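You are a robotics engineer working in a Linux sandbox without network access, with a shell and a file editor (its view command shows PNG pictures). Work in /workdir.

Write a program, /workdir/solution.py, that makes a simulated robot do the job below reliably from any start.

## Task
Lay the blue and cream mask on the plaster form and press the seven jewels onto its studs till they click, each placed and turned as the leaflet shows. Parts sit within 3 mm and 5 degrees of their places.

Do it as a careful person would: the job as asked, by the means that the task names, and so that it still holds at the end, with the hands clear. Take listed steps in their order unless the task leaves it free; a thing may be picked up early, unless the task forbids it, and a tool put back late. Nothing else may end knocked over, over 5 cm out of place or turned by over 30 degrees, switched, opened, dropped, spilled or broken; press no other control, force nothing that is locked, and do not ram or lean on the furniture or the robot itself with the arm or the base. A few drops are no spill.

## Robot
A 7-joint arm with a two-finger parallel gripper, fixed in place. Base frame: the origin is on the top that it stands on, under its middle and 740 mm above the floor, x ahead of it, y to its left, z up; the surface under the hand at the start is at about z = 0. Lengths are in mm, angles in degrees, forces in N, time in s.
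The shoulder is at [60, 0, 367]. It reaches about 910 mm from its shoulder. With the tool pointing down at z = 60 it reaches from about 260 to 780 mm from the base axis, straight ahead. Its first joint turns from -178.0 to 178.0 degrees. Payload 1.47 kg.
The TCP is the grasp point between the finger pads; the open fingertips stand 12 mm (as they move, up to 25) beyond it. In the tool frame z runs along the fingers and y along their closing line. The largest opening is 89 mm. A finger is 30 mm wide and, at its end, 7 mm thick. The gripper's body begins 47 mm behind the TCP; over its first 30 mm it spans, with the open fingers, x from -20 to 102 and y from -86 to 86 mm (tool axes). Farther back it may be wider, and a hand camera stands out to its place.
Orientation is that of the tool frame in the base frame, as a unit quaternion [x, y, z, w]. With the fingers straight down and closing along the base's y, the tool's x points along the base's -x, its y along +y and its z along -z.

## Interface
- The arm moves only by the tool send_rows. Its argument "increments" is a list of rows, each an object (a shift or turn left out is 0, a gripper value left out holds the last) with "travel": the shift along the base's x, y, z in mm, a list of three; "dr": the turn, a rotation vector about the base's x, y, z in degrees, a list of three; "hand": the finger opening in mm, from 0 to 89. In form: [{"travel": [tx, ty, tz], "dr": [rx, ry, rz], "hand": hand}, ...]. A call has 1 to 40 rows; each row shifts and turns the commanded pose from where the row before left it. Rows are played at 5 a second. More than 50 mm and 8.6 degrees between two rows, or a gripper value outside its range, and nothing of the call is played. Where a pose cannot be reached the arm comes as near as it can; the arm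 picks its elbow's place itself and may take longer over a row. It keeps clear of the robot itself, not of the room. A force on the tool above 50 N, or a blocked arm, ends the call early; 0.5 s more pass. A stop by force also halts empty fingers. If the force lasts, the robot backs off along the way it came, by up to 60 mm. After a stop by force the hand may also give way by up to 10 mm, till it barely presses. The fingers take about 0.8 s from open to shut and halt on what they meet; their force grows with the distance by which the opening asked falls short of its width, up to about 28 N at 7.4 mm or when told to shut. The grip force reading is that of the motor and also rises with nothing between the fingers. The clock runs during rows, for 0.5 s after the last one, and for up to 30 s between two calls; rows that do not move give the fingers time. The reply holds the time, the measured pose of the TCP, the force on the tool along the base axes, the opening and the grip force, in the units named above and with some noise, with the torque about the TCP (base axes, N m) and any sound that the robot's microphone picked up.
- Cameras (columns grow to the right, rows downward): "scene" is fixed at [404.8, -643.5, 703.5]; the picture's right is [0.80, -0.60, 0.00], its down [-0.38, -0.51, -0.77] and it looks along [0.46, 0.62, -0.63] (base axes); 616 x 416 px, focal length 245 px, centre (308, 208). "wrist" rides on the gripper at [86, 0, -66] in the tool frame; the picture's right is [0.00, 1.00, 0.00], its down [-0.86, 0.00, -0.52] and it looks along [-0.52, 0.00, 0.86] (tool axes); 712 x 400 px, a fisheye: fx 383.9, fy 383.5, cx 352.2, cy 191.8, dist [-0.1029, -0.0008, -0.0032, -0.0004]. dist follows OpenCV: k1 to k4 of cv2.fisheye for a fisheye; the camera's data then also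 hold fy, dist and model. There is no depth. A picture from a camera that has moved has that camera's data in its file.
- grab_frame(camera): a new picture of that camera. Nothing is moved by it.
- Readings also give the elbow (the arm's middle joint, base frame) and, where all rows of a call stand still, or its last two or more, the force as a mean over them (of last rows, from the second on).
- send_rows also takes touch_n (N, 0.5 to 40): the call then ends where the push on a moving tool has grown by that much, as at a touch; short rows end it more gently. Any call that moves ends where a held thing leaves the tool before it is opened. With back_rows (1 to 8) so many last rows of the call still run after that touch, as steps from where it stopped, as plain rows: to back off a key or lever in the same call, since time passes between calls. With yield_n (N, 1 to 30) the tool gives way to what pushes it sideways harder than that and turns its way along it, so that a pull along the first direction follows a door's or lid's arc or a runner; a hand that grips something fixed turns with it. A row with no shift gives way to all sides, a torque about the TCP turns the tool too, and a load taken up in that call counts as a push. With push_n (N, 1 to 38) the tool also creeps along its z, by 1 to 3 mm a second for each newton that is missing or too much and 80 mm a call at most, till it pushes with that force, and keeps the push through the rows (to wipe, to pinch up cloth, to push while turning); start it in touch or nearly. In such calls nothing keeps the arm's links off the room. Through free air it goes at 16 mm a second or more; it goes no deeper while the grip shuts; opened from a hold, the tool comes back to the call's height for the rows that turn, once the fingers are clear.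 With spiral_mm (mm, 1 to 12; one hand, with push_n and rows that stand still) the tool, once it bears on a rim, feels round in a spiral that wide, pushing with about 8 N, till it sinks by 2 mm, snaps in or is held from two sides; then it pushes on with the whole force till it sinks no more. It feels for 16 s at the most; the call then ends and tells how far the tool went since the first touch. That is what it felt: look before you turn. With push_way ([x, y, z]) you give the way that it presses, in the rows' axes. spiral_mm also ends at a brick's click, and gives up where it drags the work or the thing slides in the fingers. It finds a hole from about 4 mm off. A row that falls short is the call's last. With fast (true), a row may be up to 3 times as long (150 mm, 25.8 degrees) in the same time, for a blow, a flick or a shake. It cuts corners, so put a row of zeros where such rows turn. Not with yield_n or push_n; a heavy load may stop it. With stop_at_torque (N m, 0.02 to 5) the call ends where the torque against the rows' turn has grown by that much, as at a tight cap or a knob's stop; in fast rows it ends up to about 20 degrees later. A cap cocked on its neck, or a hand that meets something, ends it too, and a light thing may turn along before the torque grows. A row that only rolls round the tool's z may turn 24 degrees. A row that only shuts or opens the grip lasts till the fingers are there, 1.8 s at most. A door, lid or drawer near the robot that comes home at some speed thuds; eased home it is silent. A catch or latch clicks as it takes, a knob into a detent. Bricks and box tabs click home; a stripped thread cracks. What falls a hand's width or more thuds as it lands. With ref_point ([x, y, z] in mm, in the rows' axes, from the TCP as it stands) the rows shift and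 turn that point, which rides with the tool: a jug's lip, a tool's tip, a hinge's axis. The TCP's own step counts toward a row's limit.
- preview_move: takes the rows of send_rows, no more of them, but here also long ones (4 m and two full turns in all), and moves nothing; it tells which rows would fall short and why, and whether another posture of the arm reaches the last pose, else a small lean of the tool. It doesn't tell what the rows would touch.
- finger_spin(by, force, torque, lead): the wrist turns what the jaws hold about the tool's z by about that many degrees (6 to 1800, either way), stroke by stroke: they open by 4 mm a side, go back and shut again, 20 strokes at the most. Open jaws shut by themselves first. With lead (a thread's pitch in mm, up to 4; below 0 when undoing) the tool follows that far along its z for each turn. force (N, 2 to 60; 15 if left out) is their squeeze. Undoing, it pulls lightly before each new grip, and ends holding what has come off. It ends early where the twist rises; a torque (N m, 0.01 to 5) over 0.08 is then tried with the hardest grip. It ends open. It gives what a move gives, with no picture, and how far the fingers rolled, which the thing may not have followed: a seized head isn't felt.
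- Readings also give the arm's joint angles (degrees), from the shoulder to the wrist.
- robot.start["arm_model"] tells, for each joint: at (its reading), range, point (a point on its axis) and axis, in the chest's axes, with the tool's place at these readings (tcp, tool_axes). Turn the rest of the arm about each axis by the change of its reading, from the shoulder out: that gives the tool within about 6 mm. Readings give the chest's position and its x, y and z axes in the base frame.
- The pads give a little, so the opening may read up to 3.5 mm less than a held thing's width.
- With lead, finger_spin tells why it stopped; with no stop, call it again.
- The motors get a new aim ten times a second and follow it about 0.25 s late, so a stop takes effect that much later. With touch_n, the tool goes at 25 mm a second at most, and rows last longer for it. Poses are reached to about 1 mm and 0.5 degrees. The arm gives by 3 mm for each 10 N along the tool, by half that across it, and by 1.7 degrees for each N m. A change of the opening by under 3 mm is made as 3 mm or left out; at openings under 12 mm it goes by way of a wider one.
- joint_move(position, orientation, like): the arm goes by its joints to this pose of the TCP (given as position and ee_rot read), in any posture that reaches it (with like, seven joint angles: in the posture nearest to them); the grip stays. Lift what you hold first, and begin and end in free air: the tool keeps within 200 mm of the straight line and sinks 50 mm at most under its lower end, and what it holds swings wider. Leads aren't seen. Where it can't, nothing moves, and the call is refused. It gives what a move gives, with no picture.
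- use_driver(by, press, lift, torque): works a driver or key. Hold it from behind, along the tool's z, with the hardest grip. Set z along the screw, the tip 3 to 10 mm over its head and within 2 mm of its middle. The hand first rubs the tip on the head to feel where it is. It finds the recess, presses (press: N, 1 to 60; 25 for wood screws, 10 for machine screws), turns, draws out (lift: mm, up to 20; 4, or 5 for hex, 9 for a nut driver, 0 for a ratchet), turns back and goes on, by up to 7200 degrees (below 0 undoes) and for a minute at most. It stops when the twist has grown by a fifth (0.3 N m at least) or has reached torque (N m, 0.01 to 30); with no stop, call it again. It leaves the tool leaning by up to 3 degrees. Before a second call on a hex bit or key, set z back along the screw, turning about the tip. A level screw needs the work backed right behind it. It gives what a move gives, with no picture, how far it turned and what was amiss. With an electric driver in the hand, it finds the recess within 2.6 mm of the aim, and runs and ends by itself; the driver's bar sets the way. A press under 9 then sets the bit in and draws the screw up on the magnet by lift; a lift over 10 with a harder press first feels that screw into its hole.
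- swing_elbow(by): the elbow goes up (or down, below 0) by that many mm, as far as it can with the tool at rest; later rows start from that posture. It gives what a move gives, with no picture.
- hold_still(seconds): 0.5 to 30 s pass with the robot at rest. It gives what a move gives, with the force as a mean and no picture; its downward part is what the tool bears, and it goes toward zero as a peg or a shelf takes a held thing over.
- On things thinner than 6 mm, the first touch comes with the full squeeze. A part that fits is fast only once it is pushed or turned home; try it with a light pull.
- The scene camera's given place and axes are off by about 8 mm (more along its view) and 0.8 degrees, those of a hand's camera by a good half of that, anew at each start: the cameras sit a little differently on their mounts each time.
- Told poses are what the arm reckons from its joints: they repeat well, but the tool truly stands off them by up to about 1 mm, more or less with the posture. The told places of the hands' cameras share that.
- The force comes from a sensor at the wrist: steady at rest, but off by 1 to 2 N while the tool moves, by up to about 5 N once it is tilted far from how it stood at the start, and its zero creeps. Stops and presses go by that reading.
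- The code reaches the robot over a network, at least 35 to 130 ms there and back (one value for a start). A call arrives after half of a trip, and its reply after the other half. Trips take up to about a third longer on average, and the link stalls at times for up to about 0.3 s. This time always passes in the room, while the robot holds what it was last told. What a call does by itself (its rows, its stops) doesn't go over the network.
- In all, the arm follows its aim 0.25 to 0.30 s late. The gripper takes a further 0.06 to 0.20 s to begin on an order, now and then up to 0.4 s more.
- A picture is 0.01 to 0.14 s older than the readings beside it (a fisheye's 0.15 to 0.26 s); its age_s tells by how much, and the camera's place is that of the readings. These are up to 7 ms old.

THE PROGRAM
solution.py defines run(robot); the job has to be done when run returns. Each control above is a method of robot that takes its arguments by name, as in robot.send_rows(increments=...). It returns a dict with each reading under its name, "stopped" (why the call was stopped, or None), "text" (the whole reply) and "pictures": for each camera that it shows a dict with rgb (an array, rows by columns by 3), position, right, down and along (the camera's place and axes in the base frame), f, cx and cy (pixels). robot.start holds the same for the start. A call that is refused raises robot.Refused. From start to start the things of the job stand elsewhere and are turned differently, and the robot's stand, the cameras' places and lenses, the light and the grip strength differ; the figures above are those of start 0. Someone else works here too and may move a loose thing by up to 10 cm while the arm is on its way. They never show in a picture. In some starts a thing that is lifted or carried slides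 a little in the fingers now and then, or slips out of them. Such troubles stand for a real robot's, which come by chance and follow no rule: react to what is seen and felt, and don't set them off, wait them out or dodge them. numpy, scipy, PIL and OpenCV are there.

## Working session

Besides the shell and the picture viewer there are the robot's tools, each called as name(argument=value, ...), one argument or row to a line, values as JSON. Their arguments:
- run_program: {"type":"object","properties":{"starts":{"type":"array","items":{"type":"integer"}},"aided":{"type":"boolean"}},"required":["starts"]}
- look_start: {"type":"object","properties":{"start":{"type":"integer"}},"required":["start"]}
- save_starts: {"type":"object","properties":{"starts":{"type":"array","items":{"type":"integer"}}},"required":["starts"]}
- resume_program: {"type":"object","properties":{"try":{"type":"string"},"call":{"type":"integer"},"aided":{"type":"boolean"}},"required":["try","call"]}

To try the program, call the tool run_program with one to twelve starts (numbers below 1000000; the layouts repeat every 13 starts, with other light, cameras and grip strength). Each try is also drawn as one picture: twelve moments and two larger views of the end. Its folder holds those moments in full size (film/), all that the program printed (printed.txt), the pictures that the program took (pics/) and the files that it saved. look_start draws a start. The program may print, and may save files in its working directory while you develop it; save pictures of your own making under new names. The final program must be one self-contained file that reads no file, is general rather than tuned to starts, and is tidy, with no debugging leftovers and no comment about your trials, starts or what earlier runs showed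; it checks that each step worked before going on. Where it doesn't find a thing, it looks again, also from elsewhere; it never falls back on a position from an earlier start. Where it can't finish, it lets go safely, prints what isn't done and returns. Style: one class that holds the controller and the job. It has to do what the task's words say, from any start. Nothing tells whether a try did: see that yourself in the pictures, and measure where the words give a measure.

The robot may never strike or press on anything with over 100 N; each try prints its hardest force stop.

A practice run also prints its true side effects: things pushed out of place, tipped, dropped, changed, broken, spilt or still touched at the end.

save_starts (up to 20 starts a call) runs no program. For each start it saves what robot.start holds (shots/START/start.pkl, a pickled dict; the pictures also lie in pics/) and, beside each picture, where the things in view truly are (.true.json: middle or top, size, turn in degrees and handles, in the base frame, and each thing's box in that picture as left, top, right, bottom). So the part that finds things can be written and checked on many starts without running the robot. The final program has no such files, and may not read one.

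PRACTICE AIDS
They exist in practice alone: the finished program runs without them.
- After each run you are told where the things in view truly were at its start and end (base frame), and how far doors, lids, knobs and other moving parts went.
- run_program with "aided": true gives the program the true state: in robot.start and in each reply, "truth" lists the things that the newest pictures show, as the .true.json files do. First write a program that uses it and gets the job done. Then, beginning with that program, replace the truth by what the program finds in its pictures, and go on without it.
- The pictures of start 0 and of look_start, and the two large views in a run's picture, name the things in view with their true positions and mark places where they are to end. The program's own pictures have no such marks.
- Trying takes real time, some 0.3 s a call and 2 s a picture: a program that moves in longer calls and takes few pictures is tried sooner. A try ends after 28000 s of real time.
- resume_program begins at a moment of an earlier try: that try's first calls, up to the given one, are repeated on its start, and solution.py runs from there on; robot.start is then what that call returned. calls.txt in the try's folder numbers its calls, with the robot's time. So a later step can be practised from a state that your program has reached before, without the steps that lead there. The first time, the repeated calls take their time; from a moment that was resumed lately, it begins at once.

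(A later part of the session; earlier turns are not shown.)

```bash
cd /workdir; cat src/p0_head.py src/p1*.py src/p2*.py
```

```text
"""Lay the mask on the plaster form and press the seven jewels onto its studs.

Lengths are in mm, angles in degrees, forces in N. Poses are 4x4 matrices in the
base frame. The form's and the mask's frames have x along the arch, y toward the
brow and their origin under the middle. A jewel's frame has its origin in the
mouth of its socket and z toward the stone.
"""
import re
from collections import namedtuple
from contextlib import suppress
from copy import copy
from itertools import accumulate, chain, islice, repeat
from types import SimpleNamespace

import cv2
import numpy as np
from scipy import ndimage
from scipy.interpolate import CubicSpline
from scipy.optimize import least_squares, minimize
from scipy.spatial.transform import Rotation

X, Y, Z = np.eye(3)

# The robot.
SHOULDER = np.array([60.0, 0.0, 0.0])
LENS = np.array([86.0, 0.0, -66.0])
SIGHT = np.array([-0.5173, 0.0, 0.8558])
STAND_PLATE = ((-135, -130, 62), (138, 208, 101))
STAND_POSTS = ((60, 0, 68, 420), (0, 0, 115, 65), (-115, 168, 36, 1200))
WIDE_OPEN, FINGER = 89.0, 7.0
# The outline of a wide open finger as the hand camera sees it: the ends of its straight runs, in the tool frame.
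FINGER_OUTLINE = (((10, 45.02, 11.2), (-12, 45.09, 11.2)), ((-15, 44.91, 8), (-15, 44.93, -15)),
                  ((15.8, 52.2, -3), (15.8, 52.14, 9)), ((14.48, 51, 11.5), (14.48, 48, 11.5)))
OVERLOOK, HOVER, PACE = 470.0, 40.0, 35.0

# The board, the leaflet, the form and the mask.
BOARD_HALF = np.array([400.0, 130.0])
BOARD_TOP = 9.0
SEARCHED, WALL_BEHIND = (540, 270), 400.0
LEAFLET_HALF, LEAFLET_TOP, LEAFLET_LEAN = 210.0, 265.0, 27.0
ARCH_RADIUS = 150.0
FORM_HALF = np.array([95.0, 53.0])
FORM_TOP = 46.0
FORM_EYE, EYE_HALF, EYE_SLANT, EYE_HEIGHT, NOSE_HEIGHT = np.array([39.0, -6.3]), (21.0, 10.0), 10.0, 8.0, 9.5
MASK_HALF, MASK_TOP, MASK_END = (95.0, 47.0), 35.4, 92.3
MASK_SEAT = np.array([0.0, 1.6, 13.7])
CHEEK, CHEEK_FREE = (52.0, -7.0), 80.3
BOSS_RADIUS, STUD_RADIUS, STUD_HEIGHT = 6.3, 2.0, 4.7
BOSSES = np.array([[0, 23, 36.3], [39, 18, 33.35], [-39, 18, 33.35], [77, 15, 20.5],
                   [-77, 15, 20.5], [54, -32, 30.0], [-54, -32, 30.0]])
# Right-hand edges of the gold lines: x, y, the side the gold is on, the colour beside it.
MASK_LINES = (
    ((2, 8, 15, 24, 40, 60, 76, 90), (41.5, 36.4, 32.4, 29.9, 28.8, 29.8, 32.6, 37.9), 1, "blue"),
    ((3, 10, 20, 32, 50, 70, 90), (-0.3, 4.7, 8.1, 9.5, 8.1, 3.4, -3.0), -1, "blue"),
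    ((20, 30, 40, 52, 64, 75, 84, 90), (-34.4, -38.1, -42.6, -44.5, -41.6, -32.9, -20.9, -15.3), -1, "cream"),
    ((17, 24, 33, 43, 53, 61), (-7.4, -0.6, 3.8, 5.1, 3.2, -1.0), -1, "cream"),
    ((18, 26, 35, 45, 53, 61), (-15.7, -19.7, -21.2, -19.9, -16.1, -8.8), 1, "cream"))

# The jewels: rings (share of the outline, height) of the gold cup and of the stone.
CUP_RINGS = ((1.0, 0.0), (1.0, 7.8), (0.92, 8.1))
STONE_RINGS = ((0.92, 8.1), (0.83, 10.6), (0.66, 12.6), (0.45, 14.0))
JEWEL_HEIGHT, JEWEL_MIDDLE = 14.0, np.array([0.0, 0.0, 6.0])
CUP_MIDDLE, RIM_HEIGHT, RIM_INSET, FRINGE = 4.0, 8.0, 0.45, 0.4
UPRIGHT, ROUGH = 12.0, 8.0
JEWEL_PLAY, STUD_PLAY = 12.0, 5.0
SWING, TIPS_OFF, OVERHANG = (-63.0, 38.0), 74.0, 2.8
# The track of a fingertip that tips a jewel over: the way ahead, and the share of its height.
TOPPLING = np.array([[-4, 0.58], [0, 0.58], [8.5, 0.89], [18, 0.91]])
# The pushes that slip a jewel over its stud and that click it home, and how proud it stands in between.
SEATING, CLICKING, PROUD = (10,), (10, 19, 28, 38), 1.2
TOLERANCE = (3.0, 5.0)
SAME_AFTER = {"red": 360, "green": 180, "purple": 0, "orange": 90}
# The leaflet's steps: which jewel goes on which boss, with its axes along the mask's.
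LEAFLET = (("red", 0), ("green", 1), ("green", 2), ("purple", 3), ("purple", 4),
           ("orange", 5), ("orange", 6))

# How a thing is held: the opening before, its width, the opening asked, the readings that mean it is held.
Hold = namedtuple("Hold", "wide width shut least most")
CHEEK_HOLD, STUD_HOLD = Hold(WIDE_OPEN, 77.5, 73.5, 74.5, 81.0), Hold(16.0, 4.0, 0.0, 2.5, 14.0)

# How firmly a fit holds on to its guess: pixels for each mm of shift and degree of turn.
LOOSE = np.full(6, 0.01)
LEVEL = np.array([0.01, 0.01, 1.0, 1.0, 1.0, 0.01])

# Each colour is a run of tints (log red/green, log blue/green), with the plaster as white.
BOARD_TINT = np.array([-0.11, 0.0, 0.03])
TINTS = {"board": ((-0.12, 0.04), (-0.1, -0.02)), "pale": ((0.0, 0.0), (0.02, -0.05)),
         "wood": ((0.08, -0.15), (0.2, -0.36)), "blue": ((-0.18, 0.32), (-0.7, 0.75)),
         "gold": ((0.16, -0.62), (0.3, -1.3)), "orange": ((0.44, -0.6), (0.52, -2.0)),
         "red": ((0.55, 0.0), (2.0, 1.0)), "green": ((-0.4, -0.3), (-2.0, -0.5)),
         "purple": ((0.24, 0.36), (1.0, 1.5))}


def first(results):
    """The first of the results that is not None."""
    return next((result for result in results if result is not None), None)


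def unit(v):
    v = np.asarray(v, float)
    return v / (np.linalg.norm(v, axis=-1, keepdims=True) + 1e-12)


def turn(axis, degrees):
    """Rotation matrix, or a stack of them, about an axis."""
    return Rotation.from_rotvec(unit(axis) * np.radians(degrees)[..., None]).as_matrix()


def turn_vector(matrix):
    return np.degrees(Rotation.from_matrix(matrix).as_rotvec())


def frame(rotation=np.eye(3), origin=(0, 0, 0)):
    rotation, origin = np.asarray(rotation, float), np.asarray(origin, float)
    pose = np.zeros(np.broadcast_shapes(rotation.shape[:-2], origin.shape[:-1]) + (4, 4))
    pose[..., :3, :3], pose[..., :3, 3], pose[..., 3, 3] = rotation, origin, 1
    return pose


def inverse(pose):
    return np.linalg.inv(pose)


def place(pose, points):
    """Points of a frame (or of each of a stack of frames) in the frame above it."""
    points = np.asarray(points, float)
    if pose.ndim == 2 or points.ndim == 1:
        return (points @ np.swapaxes(pose[..., :3, :3], -1, -2)) + pose[..., :3, 3]
    return points @ np.swapaxes(pose[..., :3, :3], -1, -2) + pose[..., None, :3, 3]


def shifted(pose, shift):
    return frame(pose[..., :3, :3], pose[..., :3, 3] + shift)


def nudged(pose, step, pivot=(0, 0, 0)):
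    """The pose after a shift and a turn (six numbers, base axes) about its point pivot."""
    step = np.asarray(step, float)
    rotation = Rotation.from_rotvec(np.radians(step[..., 3:])).as_matrix() @ pose[:3, :3]
    return frame(rotation, place(pose, pivot) + step[..., :3] - rotation @ np.asarray(pivot, float))


def levelled(pose, height):
    """The pose set level at a height."""
    return frame(turn(Z, azimuth(pose[:3, 0])), [*pose[:2, 3], height])


def gap_between(a, b):
    """Distance and angle between two poses."""
    return (np.linalg.norm(a[:3, 3] - b[:3, 3]),
            np.linalg.norm(turn_vector(a[:3, :3] @ b[:3, :3].T)))


def azimuth(v):
    return np.degrees(np.arctan2(v[..., 1], v[..., 0]))


def tilt_of(pose):
    return np.degrees(np.arccos(np.clip(pose[..., 2, 2], -1, 1)))


def wrapped(degrees, period=360):
    return (degrees + period / 2) % period - period / 2


def hand_turn(heading, dip=0.0):
    """Fingers down with the camera toward heading; dip lowers the camera's side."""
    heading, dip = np.broadcast_arrays(np.asarray(heading, float), np.asarray(dip, float))
    return turn(Z, heading) @ np.diag([1.0, -1.0, -1.0]) @ turn(Y, -dip)


def lattice(*axes):
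    return np.stack(np.meshgrid(*axes, indexing="ij"), -1).reshape(-1, len(axes)).astype(float)


def box_distance(points, low, high):
    beyond = np.maximum(np.subtract(low, points), points - np.asarray(high))
    return np.linalg.norm(np.maximum(beyond, 0), axis=-1) + np.minimum(beyond.max(-1), 0)


def arch(x):
    return np.sqrt(ARCH_RADIUS ** 2 - np.minimum(np.square(x), 1e4)) - ARCH_RADIUS


def nose(x, y):
    return np.interp(y, (-36, 3), (NOSE_HEIGHT, 0)) * np.interp(np.abs(x), (3, 16), (1, 0))


def form_distance(points):
    """Distance from points of the form's frame to the form and its eyes."""
    x, y, z = np.abs(points[..., 0]), points[..., 1], points[..., 2]
    above = z - FORM_TOP - arch(x) - nose(x, y)
    u, v = np.moveaxis((np.stack([x, y], -1) - FORM_EYE) @ turn(Z, EYE_SLANT)[:2, :2], -1, 0)
    eyes = (np.abs(v) - EYE_HALF[1] * (1 - (u / EYE_HALF[0]) ** 2)) / np.hypot(1, u / EYE_HALF[0])
    block = np.max([x - FORM_HALF[0], np.abs(y) - FORM_HALF[1], above], 0)
    return np.minimum(block, np.maximum(eyes, above - EYE_HEIGHT))


def mask_distance(points, jewels):
    """Distance from points of the mask's frame to the mask, its bosses and its jewels."""
    x, y, z = np.abs(points[..., 0]), points[..., 1], points[..., 2]
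    parts = [np.max([x - MASK_HALF[0], np.abs(y) - MASK_HALF[1], z - MASK_TOP - arch(x) - nose(x, y)], 0)]
    for boss in BOSSES[BOSSES[:, 0] >= 0]:
        aside, above = np.hypot(x - boss[0], y - boss[1]), z - boss[2]
        parts += [np.maximum(aside - BOSS_RADIUS, above), np.maximum(aside - STUD_RADIUS, above - STUD_HEIGHT)]
    return np.min(parts + [jewel_distance(points - BOSSES[boss], kind) - 0.5 for boss, kind in jewels.items()], 0)


def jewel_distance(points, kind):
    """Distance from points of a jewel's frame to the prism round it."""
    ways = turn(Z, np.arange(0, 360, 22.5))[:, :2, 0].T
    aside = (points[..., :2] @ ways - (outline(kind) @ ways).max(0)).max(-1)
    return np.maximum(aside, np.abs(points[..., 2] - JEWEL_HEIGHT / 2) - JEWEL_HEIGHT / 2)


def fingertip(opening):
    """How far the fingertips stand beyond the TCP; they swing on 55 mm links."""
    return np.sqrt(55 ** 2 - (opening / 2 - 9) ** 2) - 30


def hand_shape(opening):
    """Points on the hand in the tool frame, and the room each of them needs."""
    half, tip, spread = opening / 2, fingertip(opening), 0.37 * (opening - 30)
    pads = lattice(np.linspace(-15, 15, 7), (half, half + FINGER), tip - np.array([0, 5, 10, 18, 28]))
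    ribs = lattice((-9, 0, 9), (half + 11,), tip - np.array([16, 26]))
    links = np.vstack([lattice((-15, 15), (y,), (z,)) for y, z in np.linspace(
        (half + 18, tip - 38), (62 + spread, -50 - spread), 4)])
    body = np.vstack([lattice((back, 0, front), np.linspace(-side, side, 5), (z,)) for z, back, front, side in (
        (-47, -22, 30, 50), (-80, -28, 33, 50), (-115, -33, 36, 48), (-155, -38, 38, 55),
        (-200, -38, 38, 38), (-250, -42, 42, 42))])
    fittings = np.vstack([lattice((-55,), (-17, 17), (-76, -98, -120)),
                          lattice((70, 86, 102), (-16, 16), (-58, -80, -100))])
    fingers = np.vstack([pads, ribs, links])
    room = np.r_[np.zeros(len(pads)), np.ones(len(ribs)), np.full(len(links), 3.0)]
    return (np.vstack([fingers, fingers * [1, -1, 1], body, fittings]),
            np.r_[room, room, np.full(len(body) + len(fittings), 6.0)])


def finer(ring, spacing):
    """A closed line with points put in between its corners."""
    return np.vstack([np.linspace(a, b, int(np.linalg.norm(b - a) / spacing + 0.5) or 1, endpoint=False)
                      for a, b in zip(ring, np.roll(ring, -1, 0))])


def outward(ring):
    """The normals of an anticlockwise closed line."""
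    return unit(np.roll(ring, -1, 0) - np.roll(ring, 1, 0))[:, ::-1] * [1, -1]


def outline(kind):
    """A jewel's outline from above, anticlockwise."""
    if kind == "orange":
        corner = np.array([[8, 5.5], [5.5, 8]])
        return np.vstack([corner, corner[::-1] * [-1, 1], -corner, corner[::-1] * [1, -1]])
    if kind == "green":
        along = np.linspace(1, -1, 15)[:-1]
        side = np.c_[14 * along, 8.5 * (1 - along ** 2)]
        return np.vstack([side, -side])
    if kind == "red":
        start = np.arccos(10.5 / 19.5)
        angles = np.pi / 2 + np.linspace(start, 2 * np.pi - start, 19)
        return np.vstack([[0, 19.5], 10.5 * np.c_[np.cos(angles), np.sin(angles)]]) - [0, 1.4]
    angles = np.radians(np.arange(0, 360, 15))
    return 9.5 * np.c_[np.cos(angles), np.sin(angles)]


def pinched(corners, lines, sharpness):
    """For jaws that close on a body along each of the lines: its width, and where each jaw meets it."""
    along = corners @ lines.T
    weights = np.exp(sharpness * np.array([along - along.max(0), along.min(0) - along]))
    near, far = (weight.T @ corners / weight.sum(0)[:, None] for weight in weights)
    return np.ptp(along, axis=0), near, far


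def pinches(kind):
    """For hand headings round a jewel: the width held, the middle of the contacts and their skew."""
    headings = np.arange(0, 360, 7.5)
    widths, near, far = pinched(outline(kind), turn(Z, headings)[:, :2, 1], 4)
    return headings, widths, (near + far) / 2, np.abs(wrapped(azimuth(near - far) - headings - 90))


def pinch_poses(rotations, contacts, widths, aside, depth):
    """Tool poses whose pads meet the contacts that far aside of their middle and behind their tips."""
    on_pad = np.c_[aside, 0 * aside, fingertip(widths) - depth]
    return frame(rotations, contacts - np.einsum("nij,nj->ni", rotations, on_pad))


def cheek_grasps():
    """Grasps across the mask's cheeks in its own frame, the squarest first."""
    pitch, side, heading = lattice((0, -10, 10, -20, 20, -30, 30), (-1, 1), (0, 180)).T
    dip = np.degrees(np.arcsin(CHEEK[0] / ARCH_RADIUS)) * side * np.cos(np.radians(heading)) + pitch
    contacts = np.c_[side * CHEEK[0], 0 * side + CHEEK[1], 0 * side + MASK_TOP + arch(CHEEK[0])]
    return pinch_poses(hand_turn(heading, dip), contacts, 0 * side + CHEEK_HOLD.width, 0 * side, 7.0)


def stud_grasps(bosses):
    """Grasps, in the mask's frame, of the studs of those of the bosses that stand free enough."""
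    boss, heading = lattice([boss for boss in bosses if abs(BOSSES[boss, 0]) < 60], np.arange(0, 360, 30)).T
    return frame(hand_turn(heading), BOSSES[boss.astype(int)] + (1.0 + fingertip(STUD_HOLD.width)) * Z)


def jewel_hold(width, doubt, play=JEWEL_PLAY):
    return Hold(width + play, width, 0.0, width - doubt, width + doubt)


def jewel_corners(kind):
    edge = outline(kind)
    return np.vstack([np.c_[edge * share, np.full(len(edge), z)] for share, z in CUP_RINGS + STONE_RINGS[1:]])


def jewel_skin(kind, spacing):
    """Patches of a jewel, less its blurred fringe: their middles, their areas as vectors, and which are stone."""
    edge = finer(outline(kind), spacing)
    edge -= FRINGE * outward(edge)
    profile = np.array([(0.3, 0.0), *CUP_RINGS, *STONE_RINGS[1:], (0.0, JEWEL_HEIGHT)])
    profile[:, 1] = np.clip(profile[:, 1], FRINGE, JEWEL_HEIGHT - FRINGE)
    rings = np.vstack([np.linspace(a, b, int(np.hypot(*(b - a) * [9, 1]) / spacing) + 1, endpoint=False)
                       for a, b in zip(profile, profile[1:])] + [profile[-1]])
    net = np.array([np.c_[edge * share, np.full(len(edge), z)] for share, z in rings])
    onward = np.roll(net, -1, 1)
    middles = ((net + onward)[1:] + (net + onward)[:-1]).reshape(-1, 3) / 4
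    areas = np.cross(onward[1:] - net[:-1], net[1:] - onward[:-1]).reshape(-1, 3) / 2
    return middles, areas, (middles[:, 2] > CUP_RINGS[-1][1]).astype(int)


def stands(jewel):
    """Whether a measured jewel stands upright on the board or the table."""
< truncated lines 328-471 >
... * far, np.cross(Z, far), "blue" if boss[1] > 0 else "cream"))
    return (np.vstack([run[0] for run in runs]), np.vstack([run[1] for run in runs]),
            np.vstack([np.tile(beside[run[2]], (len(run[0]), 1)) for run in runs]))


class MaskJeweller:
    """Finds the parts with the hand camera, lays the mask and sets the jewels."""

    def __init__(self, robot):
        self.robot = robot
        model, chest = robot.start["arm_model"], np.array(robot.start["chest position"], float)
        self.arm = SimpleNamespace(
            zero=np.array(model["at"], float), ranges=np.array(model["range"]),
            points=np.array(model["point"]) + chest, axes=unit(model["axis"]),
            tool=frame(np.transpose(model["tool_axes"]), np.array(model["tcp"]) + chest))
        self.board = self.leaflet = self.form = self.mask = self.load = None
        self.loose, self.set, self.misfits, self.laid, self.misses = [], {}, {}, False, 0
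        self.camera, self.calibrated = frame(np.transpose([Y, np.cross(SIGHT, Y), SIGHT]), LENS), False
        self.white, self.overview = None, []
        self.chart, self.clicked = colour_chart(), False
        self.note(robot.start)

    # ------------------------------------------------------------------ the arm's geometry

    def chain(self, joints):
        """Tool poses, joint points and joint axes for a stack of joint angles."""
        model = self.arm
        rotation, shift = np.tile(np.eye(3), (len(joints), 1, 1)), np.zeros((len(joints), 3))
        points, axes = [], []
        for angle, point, axis in zip((joints - model.zero).T, model.points, model.axes):
            points.append(rotation @ point + shift)
            axes.append(rotation @ axis)
            rotation = rotation @ turn(axis, angle)
            shift = points[-1] - rotation @ point
        return frame(rotation, shift) @ model.tool, np.stack(points, 1), np.stack(axes, 1)

    def correction(self, joints, poses, rest):
        """The least joint steps toward the poses, beside the steps in rest; and how far off the tool is."""
        tool, points, axes = self.chain(joints)
        miss = np.c_[(poses[:, :3, 3] - tool[:, :3, 3]) / 300,
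                     np.radians(turn_vector(poses[:, :3, :3] @ np.swapaxes(tool[:, :3, :3], 1, 2)))]
        slopes = np.concatenate([np.cross(axes, tool[:, None, :3, 3] - points) / 300, axes], 2)
        wanted = miss - np.einsum("nji,nj->ni", slopes, np.radians(rest))
        normal = np.swapaxes(slopes, 1, 2) @ slopes + 1e-3 * np.eye(6)
        step = rest + np.degrees(slopes @ np.linalg.solve(normal, wanted[..., None]))[..., 0]
        return step * np.minimum(1, 20 / (np.abs(step).max(1, keepdims=True) + 1e-9)), np.linalg.norm(miss, axis=1)

    def sweep(self, poses):
        """The joint angles that the arm, moving as little as it can, goes through along tool poses."""
        track = [self.joints[None]]
        for pose in poses:
            joints = track[-1]
            for _ in range(3):
                joints = joints + self.correction(joints, pose[None], 0 * joints)[0]
            track.append(joints)
        return np.vstack(track)

    def postures(self, poses):
        """Elbow-up joint angles for a stack of tool poses, and which of them can be taken."""
        joints = np.tile([0.0, 20, 0, 110, 0, 50, 0], (len(poses), 1))
        joints[:, 0] = azimuth(poses[:, :3, 3] - 250 * poses[:, :3, 2] - SHOULDER)
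        across = np.einsum("nij,ni->nj", self.chain(joints)[0][:, :3, :3], poses[:, :3, 0])
        joints[:, 6] = azimuth(across)
        for count in range(28):
            step, miss = self.correction(joints, poses, -joints * [0, 0, 0.4, 0, 0.15, 0, 0] * (count < 20))
            joints += step
            joints[:, :6] = np.clip(joints[:, :6], [-170, -100, -90, 22, -150, -80], [170, 110, 90, 176, 150, 150])
        joints[:, 6] = wrapped(joints[:, 6])
        return joints, (miss < 2e-3) & (np.abs(joints[:, 6]) < 163)

    # ------------------------------------------------------------------ room to move

    def distance(self, points, ignore=()):
        """Distance from points to the wall, the table and the known things on it."""
        reach = np.minimum(points[..., 2], box_distance(points, *STAND_PLATE) - 4)
        for x, y, radius, top in STAND_POSTS:
            aside = np.hypot(points[..., 0] - x, points[..., 1] - y) - radius
            reach = np.minimum(reach, np.maximum(aside, points[..., 2] - top))
        if self.board is not None:
            local = place(inverse(self.board), points)
            reach = np.minimum(reach, box_distance(local, (*-BOARD_HALF, -50), (*BOARD_HALF, BOARD_TOP)))
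            reach = np.minimum(reach, WALL_BEHIND - local[..., 1])
        if self.leaflet is None:
            reach = np.minimum(reach, points[..., 2] - LEAFLET_TOP)
        else:
            x, y, z = np.moveaxis(place(inverse(self.leaflet.pose), points), -1, 0)
            lean = np.radians(LEAFLET_LEAN)
            front = z * np.sin(lean) - y * np.cos(lean)
            reach = np.minimum(reach, np.max([front, np.abs(x) - self.leaflet.half, z - LEAFLET_TOP - 10], 0) - 5)
        if self.form is not None:
            reach = np.minimum(reach, form_distance(place(inverse(self.form), points)))
        if self.mask is not None and "mask" not in ignore:
            reach = np.minimum(reach, mask_distance(place(inverse(self.mask), points), self.set))
        for jewel in self.loose:
            near = np.abs(points - jewel.pose[:3, 3]).max(-1) < 110
            if near.any() and not any(jewel is other for other in ignore):
                local = place(inverse(jewel.pose), points[near])
                reach[near] = np.minimum(reach[near], jewel_distance(local, jewel.kind or "red") - jewel.doubt)
        return reach

    def off_board(self, points):
        """How far points lie outside the board's edge."""
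        return np.max(np.abs(place(inverse(self.board), points)[..., :2]) - BOARD_HALF, -1)

    def height_over_floor(self, points, room=0.0):
        """How far each set of points can sink till one has just its room over the board or the table."""
        return (points[..., 2] - room - BOARD_TOP * (self.off_board(points) < room)).min(-1)

    def clearance(self, poses, opening, ignore=()):
        """Least spare room of the hand at each pose."""
        points, room = hand_shape(opening)
        return (self.distance(place(poses, points), ignore) - room).min(-1)

    def arm_clearance(self, joints):
        """Least spare room of the forearm and the wrist in each posture."""
        _, pivots, axes = self.chain(joints)
        forearm = pivots[:, None, 5] - axes[:, None, 4] * np.array([0, 70, 140, 210, 280])[:, None]
        return self.distance(np.hstack([forearm, forearm[:, :3] + 55 * axes[:, None, 5]])).min(-1) - 58

    def workable(self, poses, opening, spare, ignore=()):
        """Which of the poses the arm can take with that much spare room."""
        joints, fine = self.postures(poses)
        return fine & (self.clearance(poses, opening, ignore) >= spare) & (self.arm_clearance(joints) >= 15)

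    def room_to_reach(self, grasps, openings, spare, ignore=()):
        """Spare room of the hand on its way in to each grasp; -inf where there is too little or no reach."""
        room = np.full(len(grasps), np.inf)
        for back, opening in [(0, opening) for opening in openings] + [(back, max(openings)) for back in (12, 25)]:
            left = room >= spare
            room[left] = np.minimum(room[left], self.clearance(grasps[left] @ frame(origin=-back * Z), opening, ignore))
        for back in (-3, HOVER):
            left = np.flatnonzero(room >= spare)
            if len(left):
                poses = grasps[left] @ frame(origin=-back * Z)
                room[left[~self.workable(poses, max(openings), spare + min(back, 4) - 1, ignore)]] = -np.inf
        return np.where(room >= spare, room, -np.inf)

    # ------------------------------------------------------------------ moving

    def note(self, reply):
        self.reply = reply
        self.tool = frame(Rotation.from_quat(reply["ee_rot"]).as_matrix(), reply["position"])
        self.joints = np.array(reply["joint angles"], float)
        self.opening = reply["gripper_width"]
        for sound in re.findall("snap|click|pop", str(reply.get("heard"))):
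            self.clicked = sound != "pop"
        return reply

    def steps_through(self, poses, stride, swing=8.0):
        """Shifts and turns, none longer than a stride and a swing, from where the tool stands through the poses."""
        steps, last = [], self.tool
        for pose in poses:
            step = np.r_[pose[:3, 3] - last[:3, 3], turn_vector(pose[:3, :3] @ last[:3, :3].T)]
            count = int(np.ceil(max(np.linalg.norm(step[:3]) / stride, np.linalg.norm(step[3:]) / swing, 1e-9)))
            steps += [step / count] * count
            last = pose
        return steps

    def rows_through(self, poses, stride, swing=8.0):
        return [{"travel": step[:3].tolist(), "dr": step[3:].tolist()}
                for step in self.steps_through(poses, stride, swing)]

    def play(self, rows, **options):
        """Send rows; false if they were stopped."""
        for start in range(0, len(rows), 40):
            if self.note(self.robot.send_rows(increments=rows[start:start + 40], **options))["stopped"]:
                return False
        return True

    def glide(self, pose, stride=20.0, **options):
        """Go straight to a pose; false if the move was stopped."""
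        return self.play(self.rows_through([pose], stride), **options)

    def settle_at(self, pose):
        """Take out what is left of the way to a pose close by."""
        for _ in range(3):
            off, askew = gap_between(self.tool, pose)
            if off < 0.25 and askew < 0.25:
                break
            self.glide(pose, 5.0)

    def grip(self, opening):
        self.note(self.robot.send_rows(increments=[{"hand": float(opening)}]))
        self.note(self.robot.hold_still(seconds=0.5))

    def spread(self, opening):
        """Set the empty fingers to an opening, rising first till they have room for that."""
        if abs(opening - self.opening) < 2:
            return
        poses = shifted(self.tool, np.outer(np.arange(0, 101, 10), Z))
        room = np.min([self.clearance(poses, width) for width in np.linspace(self.opening, opening, 9)], 0)
        rise = np.argmax(np.minimum(room, 8))
        if room[rise] > 2 and (rise == 0 or self.glide(poses[rise], 10.0)):
            self.grip(opening)

    def route(self, goal, onward):
        """Tool poses along a way to the goal that is free for the hand, its load and the arm, or None."""
        ends = np.array([self.tool, goal])
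        outward = (ends[:, :3, 3] - SHOULDER) * [1, 1, 0]
        span = np.linalg.norm(outward, axis=1)
        for height, least in lattice((0, 110, 160, 220, 290, 350), (0, 370)[:1 + (span.min() < 350)]):
            wanted = np.maximum(np.clip(span, 300, 520) if height > 200 else span, least)
            rise = np.maximum(height - ends[:, 2, 3], 0)
            raised = shifted(ends, rise[:, None] * Z + unit(outward) * (wanted - span)[:, None])
            (start, end), fine = self.postures(raised)
            if not fine[1]:
                continue
            if not fine[0]:
                start = self.joints
            probe = self.chain(np.linspace(start, end, 21))[0]
            steps = np.array([gap_between(a, b) for a, b in zip(probe, probe[1:])]).max(0) * 20
            path = self.chain(np.linspace(start, end, 2 + int(max(steps[0] / PACE, steps[1] / 7.8))))[0]
            ramps = [shifted(end, np.linspace(0, 1, 9)[:, None] * (top - end)[:3, 3]) for end, top in zip(ends, raised)]
            at_ends, way = self.room_with_load(ends), [raised[0], *path[1:-1], raised[1], goal]
            if (all(self.room_with_load(ramp).min() >= min(here - 0.5, 4) for ramp, here in zip(ramps, at_ends))
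                    and self.room_with_load(path).min() >= min(at_ends.min() - 0.5 if height == 0 else 12, 12)
                    and self.arm_follows(way + [shifted(goal, onward)])):
                return way
        return None

    def room_with_load(self, poses):
        spare = self.clearance(poses, self.opening)
        if self.load is not None:
            spare = np.minimum(spare, self.distance(place(poses, self.load)).min(-1))
        return spare

    def arm_follows(self, way):
        """Whether the arm, from its present posture, stays within its ranges and clear of things."""
        joints = self.sweep(list(accumulate(self.steps_through(way, PACE + 2, 8.4), nudged, initial=self.tool)))
        room = self.arm_clearance(joints)
        return (room.min() >= min(room[0] - 1, 8) and gap_between(self.chain(joints[-1:])[0][0], way[-1])[0] < 2
                and np.all((joints > self.arm.ranges[:, 0] + 1) & (joints < self.arm.ranges[:, 1] - 1)))

    def travel(self, goals, onward=0 * Z, astray=130):
        """Go to the first of the goals that has a free way, with that shift after it; gives it, or None."""
        goals = np.reshape(goals, (-1, 4, 4))
        for again in (False, True):
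            if again or self.elbow_astray() > astray:
                self.straighten()
            way = first(self.route(goal, onward) for goal in goals[:None if again else 2])
            if way:
                if not self.play(self.rows_through(way, PACE + 2, 8.4)):
                    return None
                off, askew = gap_between(self.tool, way[-1])
                if off < 4 and askew < 2:
                    return way[-1]
        return None

    def elbow_astray(self):
        """How far the elbow stands from where the elbow-up posture would have it."""
        elbows = self.chain(np.array([self.joints, self.postures(self.tool[None])[0][0]]))[1][:, 3]
        return np.linalg.norm(elbows[0] - elbows[1])

    def straighten(self):
        """Bring the arm into its elbow-up posture, well above the table."""
        here = self.tool[:3, 3]
        outward = (here - SHOULDER) * [1, 1, 0]
        spot = SHOULDER + unit(outward) * np.clip(np.linalg.norm(outward), 330, 430) + max(here[2], 300) * Z
        self.play(self.rows_through([shifted(self.tool, max(200 - here[2], 0) * Z),
                                     frame(self.tool[:3, :3], spot)], PACE))
        side = np.clip(wrapped(azimuth(self.tool[:3, 0]) - azimuth(outward)), -120, 120)
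        for rise, share in lattice((0, 80), (1, 0.5, 0, -0.5, -1)):
            pose = frame(hand_turn(azimuth(outward) + share * side), spot + rise * Z)
            with suppress(self.robot.Refused):
                self.note(self.robot.joint_move(
                    position=pose[:3, 3].tolist(), orientation=Rotation.from_matrix(pose[:3, :3]).as_quat().tolist(),
                    like=self.postures(pose[None])[0][0].tolist()))
                return
```

```bash
cd /workdir; cat src/p7*.py
```

```text
    # ------------------------------------------------------------------ standing a jewel up

    def come_over(self, jewel, grasp, opening):
        """Stand off a tool pose in a jewel's frame; the jewel's pose as seen from there, or None."""
        if not self.hover(jewel.pose @ grasp, opening):
            return None
        view = self.snap()
        steep = unit(self.eye(view) - jewel.pose[:3, 3])[2] > 0.6
        firm = np.r_[(0.01, 0.01, 10) if steep else np.full(3, 0.25), np.full(3, 10 if stands(jewel) else 0.2)]
        seen = self.fit_jewel([view], jewel.kind, jewel.pose, firm)
        return seen.pose if seen.share > 0.12 and gap_between(seen.pose, jewel.pose)[0] < 4 else None

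    def take_jewel(self, jewel, grasp, hold):
        """Take a jewel by a grasp in its own frame; what is held, with its pose in the tool's frame, or None."""
        seen = self.come_over(jewel, grasp, hold.wide)
        if seen is None or not self.take(seen @ grasp, hold):
            jewel.doubt, self.misses = ROUGH, self.misses + 1
            return None
        self.misses = 0
        self.forget(jewel)
        pose = inverse(self.tool) @ seen
        pose[1, 3] = inverse(grasp)[1, 3]
        self.load = place(pose, jewel_corners(jewel.kind)[::3])
        return SimpleNamespace(kind=jewel.kind, pose=pose, hold=hold)

    def lose_sight_of(self, kind, pose):
        """Note a jewel that was let go about there, to be looked for."""
        self.load = None
        self.loose.append(SimpleNamespace(kind=kind, pose=frame(origin=[*pose[:2, 3], BOARD_TOP]), doubt=ROUGH))

    def plan_righting(self, jewel, skip):
        """The grasp, and its hold, from which a swing of the hand best stands the jewel up, or None."""
        headings, widths, middles, skews = pinches(jewel.kind)
        way, pitch, aside, depth = lattice(np.flatnonzero(skews < 16), np.arange(-176, 180, 8),
                                           np.arange(-12, 13, 3), (-1, 0.5, 2, 3.5, 5, 7)).T
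        way = way.astype(int)
        grasps = pinch_poses(hand_turn(headings[way], pitch), np.c_[middles[way], 0 * pitch + CUP_MIDDLE],
                             widths[way], aside, depth)
        wall = np.linspace(-0.9, 0.9, 5)[:, None, None] * CUP_MIDDLE * grasps[:, 2, :3]
        cover = np.minimum(depth - wall[..., 2], 15 - np.abs(aside + wall[..., 0])).max(0)
        at_edge = np.array([[0], [1]])
        swing = np.clip(pitch - at_edge * np.sign(pitch) * TIPS_OFF, *SWING)
        poses, left, lean = jewel.pose @ grasps, np.abs(pitch - swing), np.radians(swing)
        fall = (depth * np.cos(lean) + (15 - aside * np.sign(lean)) * np.abs(np.sin(lean))
                - np.interp(left, (0, 40), (2.5, 7)) - at_edge * BOARD_TOP)
        below = np.max(-np.sign(pitch)[:, None] * (turn(Z, headings)[:, :2, 0] @ outline(jewel.kind).T)[way], 1)
        cost = ((letting_go_cost(left, fall, at_edge) + at_edge * (below - 9) / 6).min(0) + (180 - tilt_of(poses)) / 60
                + skews[way] / 6 + widths[way] / 10 + np.maximum(7 - cover, 0) / 1.2 + np.abs(poses[:, 2, 1]) * 3
                + np.abs(aside) / 30)
        corners = place(poses, lattice((-15, 15), (-12, 12), (fingertip(18),)))
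        order = np.argsort(cost)
        order = order[((poses[:, 2, 2] < -0.45) & (corners[..., 2].min(1) > (jewel.level or 0) + 1) & (cover > 2)
                       & (np.abs(poses[:, 2, 1]) < (0.25 if tilt_of(jewel.pose) > 60 else 1)))[order]]
        found = []
        for batch in np.array_split(order, len(order) // 150 + 1):
            for width in np.unique(np.round(widths[way[batch]] / 3) * 3):
                some = batch[np.round(widths[way[batch]] / 3) * 3 == width]
                found += list(some[self.room_to_reach(poses[some], (width + JEWEL_PLAY, width), 1.2, [jewel]) > 0])
            if len(found) > skip:
                break
        if not found:
            return None
        best = sorted(found, key=lambda index: cost[index])[min(skip, len(found) - 1)]
        return grasps[best], jewel_hold(widths[way[best]], 3.5)

    def plan_lifting(self, jewel, skip):
        """Any grasp, and its hold, that gets a jewel out of a tight place, or None."""
        heading, dip, aside, depth, play = lattice(np.arange(0, 360, 15), (0, -20, 20, -40, 40), np.arange(-12, 13, 4),
                                                   (2, 3.5, 5, 7), (10, 6)).T
        rotations = hand_turn(heading, dip)
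        widths, near, far = pinched(place(jewel.pose, jewel_corners(jewel.kind)), rotations[:, :, 1], 3)
        across = np.abs(np.einsum("nij,ni->jn", rotations, near - far))
        skews = np.degrees(np.arctan2(np.hypot(across[0], across[2]), across[1]))
        cover = np.minimum(depth - across[2] / 2, 15 - np.abs(aside) - across[0] / 2)
        poses = pinch_poses(rotations, (near + far) / 2, widths, aside, depth)

        def has_room(index):
            openings = widths[index] + play[index], widths[index]
            return (self.clearance(poses[index], openings[0], [jewel]) > 0.5
                    and self.room_to_reach(poses[[index]], openings, 0.5, [jewel])[0] > 0)

        order = np.argsort(skews / 4 - np.minimum(cover, 5) + np.abs(dip) / 20 - play / 4)
        room = np.concatenate([self.clearance(batch, 20, [jewel]) for batch in np.array_split(poses, 30)])
        order = order[((skews < 25) & (cover > 0.5) & (room > -4))[order]]
        found = list(islice(filter(has_room, order), skip + 1))
        if not found:
            return None
        return inverse(jewel.pose) @ poses[found[-1]], jewel_hold(widths[found[-1]], 5.0, play[found[-1]])

    def roomiest(self, spots):
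        """Those of the spots with most room for the hand and in easiest reach, the best first."""
        spokes = turn(Z, np.arange(0, 360, 15)) @ X
        rings = spots[:, None, None] + np.arange(10, 91, 10)[:, None, None] * spokes + 8 * Z
        blocked = (self.distance(rings) < 4) | (self.distance(rings + 70 * Z) < 4)
        room = 10 * np.cumprod(~blocked.any(-1), 1).sum(1)
        span = np.linalg.norm((spots - SHOULDER)[:, :2], axis=1)
        way = np.linalg.norm(spots - self.tool[:3, 3], axis=1)
        merit = room - 0.3 * np.maximum(np.abs(span - 480) - 80, 0) - 0.04 * way
        return np.argsort(-merit)[:np.sum(room >= 30)]

    def poses_over_board(self, held, upright):
        """Tool poses, with their costs, that hold a jewel nearly upright over free places of the board."""
        dips = np.clip(upright, *SWING) - np.sign(upright) * np.array([0, 6, 12, 20, 30, 45])
        spots = place(self.board, lattice(np.arange(-360, 361, 20), np.arange(-90, 91, 20), (BOARD_TOP,)))
        spots = spots[self.roomiest(spots)[:60:3]]
        rank, side, dip = lattice(np.arange(len(spots)), np.arange(-150, 151, 30), dips).T
        spots = spots[rank.astype(int)]
        poses = frame(hand_turn(azimuth(spots - SHOULDER) + side, dip))
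        poses, fall = self.lowered(shifted(poses, spots - place(poses @ held.pose, JEWEL_MIDDLE)), held)
        return poses, letting_go_cost(tilt_of(poses @ held.pose), fall, False) + rank / 8 + np.abs(side) / 240

    def poses_over_edge(self, held, upright):
        """Tool poses, with their costs, from which a jewel on its side tips off the board's edge, socket first."""
        dips = np.clip(upright - np.sign(upright) * TIPS_OFF, *SWING) - np.sign(upright) * np.array([0, 6, 14])
        rim = board_rim(20)
        rim = rim[np.max(BOARD_HALF - np.abs(rim[:, :2]), 1) > 25]
        spots = place(self.board, rim)
        inward = -np.trunc(rim[:, :2] / BOARD_HALF * 1.001) @ self.board[:3, :2].T
        order = self.roomiest(spots)
        rank, dip = lattice(np.arange(len(order)), dips).T
        choice = order[rank.astype(int)]
        poses = frame(hand_turn(azimuth(inward[choice]) - azimuth(hand_turn(0, dip) @ held.pose[:3, 2]), dip))
        middles = spots[choice] - OVERHANG * inward[choice]
        poses, fall = self.lowered(shifted(poses, middles - place(poses @ held.pose, JEWEL_MIDDLE)), held)
        return poses, letting_go_cost(tilt_of(poses @ held.pose), fall, True) + rank / 40

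    def lowered(self, poses, held):
        """The poses lowered till the jewel or the hand nearly touches, and how far the jewel would fall."""
        points, room = hand_shape(held.hold.width)
        jewel = self.height_over_floor(place(poses @ held.pose, jewel_skin(held.kind, 1.5)[0]), FRINGE + 0.3)
        way = np.minimum(jewel, self.height_over_floor(place(poses, points), room + 1.3))
        return shifted(poses, -way[:, None] * Z), jewel - way

    def plan_letting_go(self, held):
        """Tool poses, the best first, where the held jewel can be let go low so that it ends upright."""
        upright = np.degrees(np.arctan2(-held.pose[0, 2], -held.pose[2, 2]))
        choices = self.poses_over_board(held, upright), self.poses_over_edge(held, upright)
        poses, costs = map(np.concatenate, zip(*choices))
        for batch in np.array_split(poses[np.argsort(costs)], 12):
            yield from batch[self.room_to_reach(batch, (held.hold.wide, held.hold.width), 0.5) > 0]

    def put_down(self, held):
        """Let the held jewel go at a free place."""
        goal = self.bring(held.hold, np.reshape(list(islice(self.plan_letting_go(held), 0, 120, 4)), (-1, 4, 4)), 25)
        if self.holds(held.hold):
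            if goal is None:
                raise RuntimeError(f"there is no room to put the {held.kind} jewel down")
            on_board = inverse(self.board) @ goal
            self.measure_board([self.snap()])
            if self.glide(self.board @ on_board, 4.0, touch_n=6):
                self.settle_at(self.board @ on_board)
        self.lose_sight_of(held.kind, self.tool @ held.pose)
        self.release(held.hold.wide)

    def plan_toppling(self, jewel):
        """Tool poses along which the shut fingers tip a jewel over toward its socket, or None."""
        ahead, middle = -unit(jewel.pose[:3, 2] * [1, 1, 0]), place(jewel.pose, JEWEL_MIDDLE)
        corners = place(jewel.pose, jewel_corners(jewel.kind))
        foot = np.r_[middle[:2], jewel.level] + (np.min((corners - middle) @ ahead) - FINGER) * ahead
        track = foot + TOPPLING @ [ahead, (corners[:, 2].max() - jewel.level) * Z]
        for aside, side in lattice((0, -7, 7), (90, 270)):
            poses = frame(hand_turn(azimuth(ahead) + side), track) @ frame(origin=(aside, 0, -fingertip(0)))
            if np.all(self.room_to_reach(poses, (0,), 1.0, [jewel]) > 0):
                return poses
        return None

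    def topple(self, jewel, poses):
        """Push a jewel that lies on its side over."""
        seen = self.come_over(jewel, inverse(jewel.pose) @ poses[0], 0.0)
        if seen is not None:
            poses = shifted(poses, place(seen, JEWEL_MIDDLE) - place(jewel.pose, JEWEL_MIDDLE))
            self.glide(poses[0] @ frame(origin=-15 * Z), 10.0)
            if self.glide(poses[0], 4.0, touch_n=5):
                self.settle_at(poses[0])
                self.play(self.rows_through(poses[1:], 2.0), touch_n=6)
            self.back_off()
        self.forget(jewel)
        self.lose_sight_of(jewel.kind, jewel.pose)

    def stand_up(self, jewel):
        """Take a jewel that is tipped or hard to reach and put it down in the open, or push it over."""
        grip = self.plan_righting(jewel, 4 * (self.misses // 2))
        push = self.plan_toppling(jewel) if 60 < tilt_of(jewel.pose) < 160 and jewel.level is not None else None
        if grip is None and push is None:
            grip = self.plan_lifting(jewel, 4 * (self.misses // 2))
        if push is not None and (grip is None or self.misses % 3 == 2):
            self.topple(jewel, push)
            self.misses += 1
        elif grip is not None:
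            held = self.take_jewel(jewel, *grip)
            if held is not None:
                self.glide(shifted(self.tool, 25 * Z), 6.0)
                self.put_down(held)
        else:
            jewel.doubt = ROUGH

    # ------------------------------------------------------------------ setting a jewel

    def plan_setting(self, jewel, boss):
        """A grasp from above that suits both the jewel's place and its stud's, or None."""
        headings, widths, middles, skews = pinches(jewel.kind)
        square = np.flatnonzero((skews < 2) & (widths < widths.min() + 0.5) & (headings % 15 == 0))
        way, aside, height = lattice(square, (0, -3, 3, -6, 6, -9, 9), (2.5, 3.3, 4.2)).T
        way, width = way.astype(int), widths[square].mean()
        grasps = pinch_poses(hand_turn(headings[way]), np.c_[middles[way], height], widths[way], aside, 0.0)
        taking = self.room_to_reach(jewel.pose @ grasps, (width + JEWEL_PLAY, width), 1.5, [jewel])
        setting = self.room_to_reach(self.mask @ frame(origin=BOSSES[boss]) @ grasps, (width + STUD_PLAY, width), -1.5)
        spin = wrapped(headings[way][None, :] - headings[way][:, None])
        alike = ((spin % (SAME_AFTER[jewel.kind] or 15) == 0) & (aside[:, None] == aside) & (height[:, None] == height))
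        inward = [np.abs(wrapped(azimuth(poses[:, :3, 0]) - azimuth(poses[:, :3, 3] - SHOULDER))) / 300
                  for poses in (jewel.pose @ grasps, self.mask @ grasps)]
        merit = ((np.minimum(taking - height, 0) - inward[0])[:, None]
                 + 2 * np.minimum(setting, 2) - inward[1] - np.abs(aside) / 4 - 0.7 * height)
        best = np.unravel_index(np.argmax(np.where(alike, merit, -np.inf)), merit.shape)
        if not alike[best] or not np.isfinite(merit[best]):
            return None
        return SimpleNamespace(grasp=grasps[best[0]], hold=jewel_hold(width, 1.6), spin=frame(turn(Z, -spin[best])))

    def slide(self, earlier, later, held):
        """How far, in mm across the line of sight, the held jewel has moved between two pictures."""
        inside = self.covered(earlier, [place(earlier.tool @ held.pose, jewel_corners(held.kind))])
        pixels = np.argwhere(cv2.erode(inside, np.ones((5, 5))) * earlier.seen > 0)[:, ::-1]
        shifts = lattice(np.arange(-8, 9), np.arange(-20, 21))
        tint, later_tint = (self.colour(view, held.kind) - self.colour(view, "gold") for view in (earlier, later))
        unlike = ((sample(later_tint, pixels + shifts[:, None]) - sample(tint, pixels)) ** 2).mean(1)
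        span = np.linalg.norm(place(held.pose, JEWEL_MIDDLE) - LENS)
        return np.linalg.norm(shifts[np.argmin(unlike)]) * span / earlier.focus[0]

    def short_of(self, home):
        """How far the tool, along its fingers, is short of a pose."""
        return -(inverse(home) @ self.tool)[2, 3]

    def press(self, home, forces):
        """Come down toward a tool pose and press ever harder till the click comes; then ease off."""
        start, self.clicked, steps = home @ frame(origin=-(STUD_HEIGHT + 2.5) * Z), False, []
        if not self.glide(start, 3.0, touch_n=7):
            return
        self.settle_at(start)
        self.glide(home @ frame(origin=2 * Z), 1.0, touch_n=5)
        for force in forces:
            self.play([{}] * 8, push_n=force, yield_n=1)
            steps.append(force)
            if self.clicked:
                break
        for force in (*steps[-2::-1], 3):
            self.play([{}] * 5, push_n=force, yield_n=1)

    def seat(self, boss):
        return self.mask @ frame(origin=BOSSES[boss])

    def mount_jewel(self, held, boss, grasp):
        """Carry a jewel to its stud and leave it there; else put it down. True if it is on the stud."""
        taken = self.snap()
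        self.glide(shifted(self.tool, 25 * Z), 6.0)
        if self.bring(held.hold, self.seat(boss) @ grasp, 14) is not None:
            view = self.snap()
            seat = self.seat_in(view, boss)
            if seat is not None and self.slide(taken, view, held) < 1.2:
                self.press(seat @ grasp, SEATING)
                if self.short_of(seat @ grasp) < STUD_HEIGHT - PROUD:
                    self.set[boss] = held.kind
                    self.release(held.hold.width + STUD_PLAY)
                    return True
        if self.holds(held.hold):
            self.back_off(25)
            self.put_down(held)
        else:
            self.lose_sight_of(held.kind, self.tool @ held.pose)
        return False

    def seen_on_stud(self, view, boss, seat):
        """The pose of the jewel that sits about at a seat; None if it is not there."""
        seen = self.fit_jewel([view], self.set[boss], seat, np.array([0.1, 0.1, 10, 10, 10, 0.02]))
        return seen.pose if seen.share > 0.17 else None

    def seat_in(self, view, boss):
        """A jewel's seat as a picture shows it, or None if the mask is not about where it was."""
        mask = None if view is None else self.measure_mask([view], self.mask, 20 * LEVEL)
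        return None if mask is None or gap_between(mask, self.mask)[0] > 8 else mask @ frame(origin=BOSSES[boss])

    def check_fit(self, boss):
        """Measure from close above how far, in mm and degrees, a jewel is off; gives where it should be, or None."""
        self.spread(WIDE_OPEN)
        view, kind = self.look(self.seat(boss)[:3, 3], 150), self.set[boss]
        seat = self.seat_in(view, boss)
        if seat is None:
            return None
        seat = seat @ frame(origin=(0 if self.clicked else PROUD) * Z)
        seen = self.seen_on_stud(view, boss, seat)
        if seen is None:
            return None
        off = inverse(seat) @ self.trace_rim(view, kind, seen)
        self.misfits[boss] = np.linalg.norm(off[:3, 3]), azimuth(off[:3, 0]) * bool(SAME_AFTER[kind])
        return seat

    def true_up(self, boss, grasp, hold):
        """Turn a jewel that is still loose on its stud till it lies as in the leaflet; false if it is not seen."""
        hold = hold._replace(wide=hold.width + STUD_PLAY)
        for turns_left in (3, 2, 1, 0):
            seat = self.check_fit(boss)
            if seat is None or self.clicked or abs(self.misfits[boss][1]) < 2 or not turns_left:
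                return seat is not None
            seen = seat @ frame(turn(Z, self.misfits[boss][1]))
            if self.hover(seen @ grasp, hold.wide) and self.take(seen @ grasp, hold):
                self.glide(seat @ inverse(seen) @ self.tool)
                self.release(hold.wide)

    def click_home(self, boss, grasp):
        """Press on a jewel's stone with the shut fingers."""
        on_stone = frame(grasp[:3, :3], (JEWEL_HEIGHT + fingertip(0)) * Z)
        seat = self.seat_in(self.snap(), boss) if self.hover(self.seat(boss) @ on_stone, 0.0) else None
        if seat is not None:
            self.press(seat @ on_stone, CLICKING)
            self.back_off()

    def fasten(self, boss, grasp, hold):
        """Make a jewel fast on its stud; one that will not click counts as a stray."""
        for tries_left in (2, 1, 0):
            if self.true_up(boss, grasp, hold) and not self.clicked:
                self.click_home(boss, grasp)
            if not self.clicked and not tries_left:
                del self.set[boss]
            self.inspect()
            if self.clicked or boss not in self.set:
                return

    def inspect(self):
        """Check the mask and the jewels on and beside it; a jewel that is gone is to be set again."""
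        views = self.lay_mask()
        for boss in list(self.set):
            if all(self.seen_on_stud(view, boss, self.seat(boss)) is None for view in views):
                self.lose_sight_of(self.set.pop(boss), self.seat(boss))
        self.loose += self.spot_jewels(views, self.form, (130, 90))

    def set_jewel(self, kind, boss):
        """Do the next thing that brings a jewel of that kind onto its stud."""
        jewel = self.find_jewel(kind)
        ready = jewel.kind == kind and stands(jewel) and self.misses % 4 < 2
        plan = self.plan_setting(jewel, boss) if ready else None
        if plan is None:
            self.stand_up(jewel)
            return
        held = self.take_jewel(jewel, plan.grasp, plan.hold)
        if held is not None:
            grasp = inverse(held.pose @ plan.spin)
            if self.mount_jewel(held, boss, grasp):
                self.fasten(boss, grasp, held.hold)
            else:
                self.inspect()

    # ------------------------------------------------------------------ the job

    def work(self):
        self.survey()
        self.study_all()
        self.lay_mask()
        attempts = [0] * len(BOSSES)
        while len(self.set) < len(LEAFLET):
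            kind, boss = next(step for step in LEAFLET if step[1] not in self.set)
            if attempts[boss] == 20:
                raise RuntimeError(f"the next {kind} jewel could not be brought onto its stud")
            self.set_jewel(kind, boss)
            attempts[boss] += 1

    def withdraw(self):
        """Set down whatever is still held and take the hand well clear of the work."""
        if self.load is not None:
            self.glide(shifted(self.tool, -self.tool[2, 3] * Z), 5.0, touch_n=4)
            self.release(min(self.opening + JEWEL_PLAY, WIDE_OPEN))
        self.glide(shifted(self.tool, max(180 - self.tool[2, 3], 0) * Z))

    def faults(self):
        """What is not as the leaflet shows it."""
        faults = [] if self.laid else ["the mask is not on the form"]
        for kind, boss in LEAFLET:
            if boss not in self.set:
                faults.append(f"stud {boss + 1} lacks its {kind} jewel")
            elif np.any(np.abs(self.misfits.get(boss, (0, 0))) > TOLERANCE):
                faults.append(f"the {kind} jewel on stud {boss + 1} sits askew")
        return faults

    def run(self):
        try:
            self.work()
        except Exception as trouble:
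            print(f"Stopped: {trouble}.")
        self.withdraw()
        faults = self.faults()
        print(f"Not done: {'; '.join(faults)}." if faults else "Done: the mask is on the form with all seven jewels.")
```

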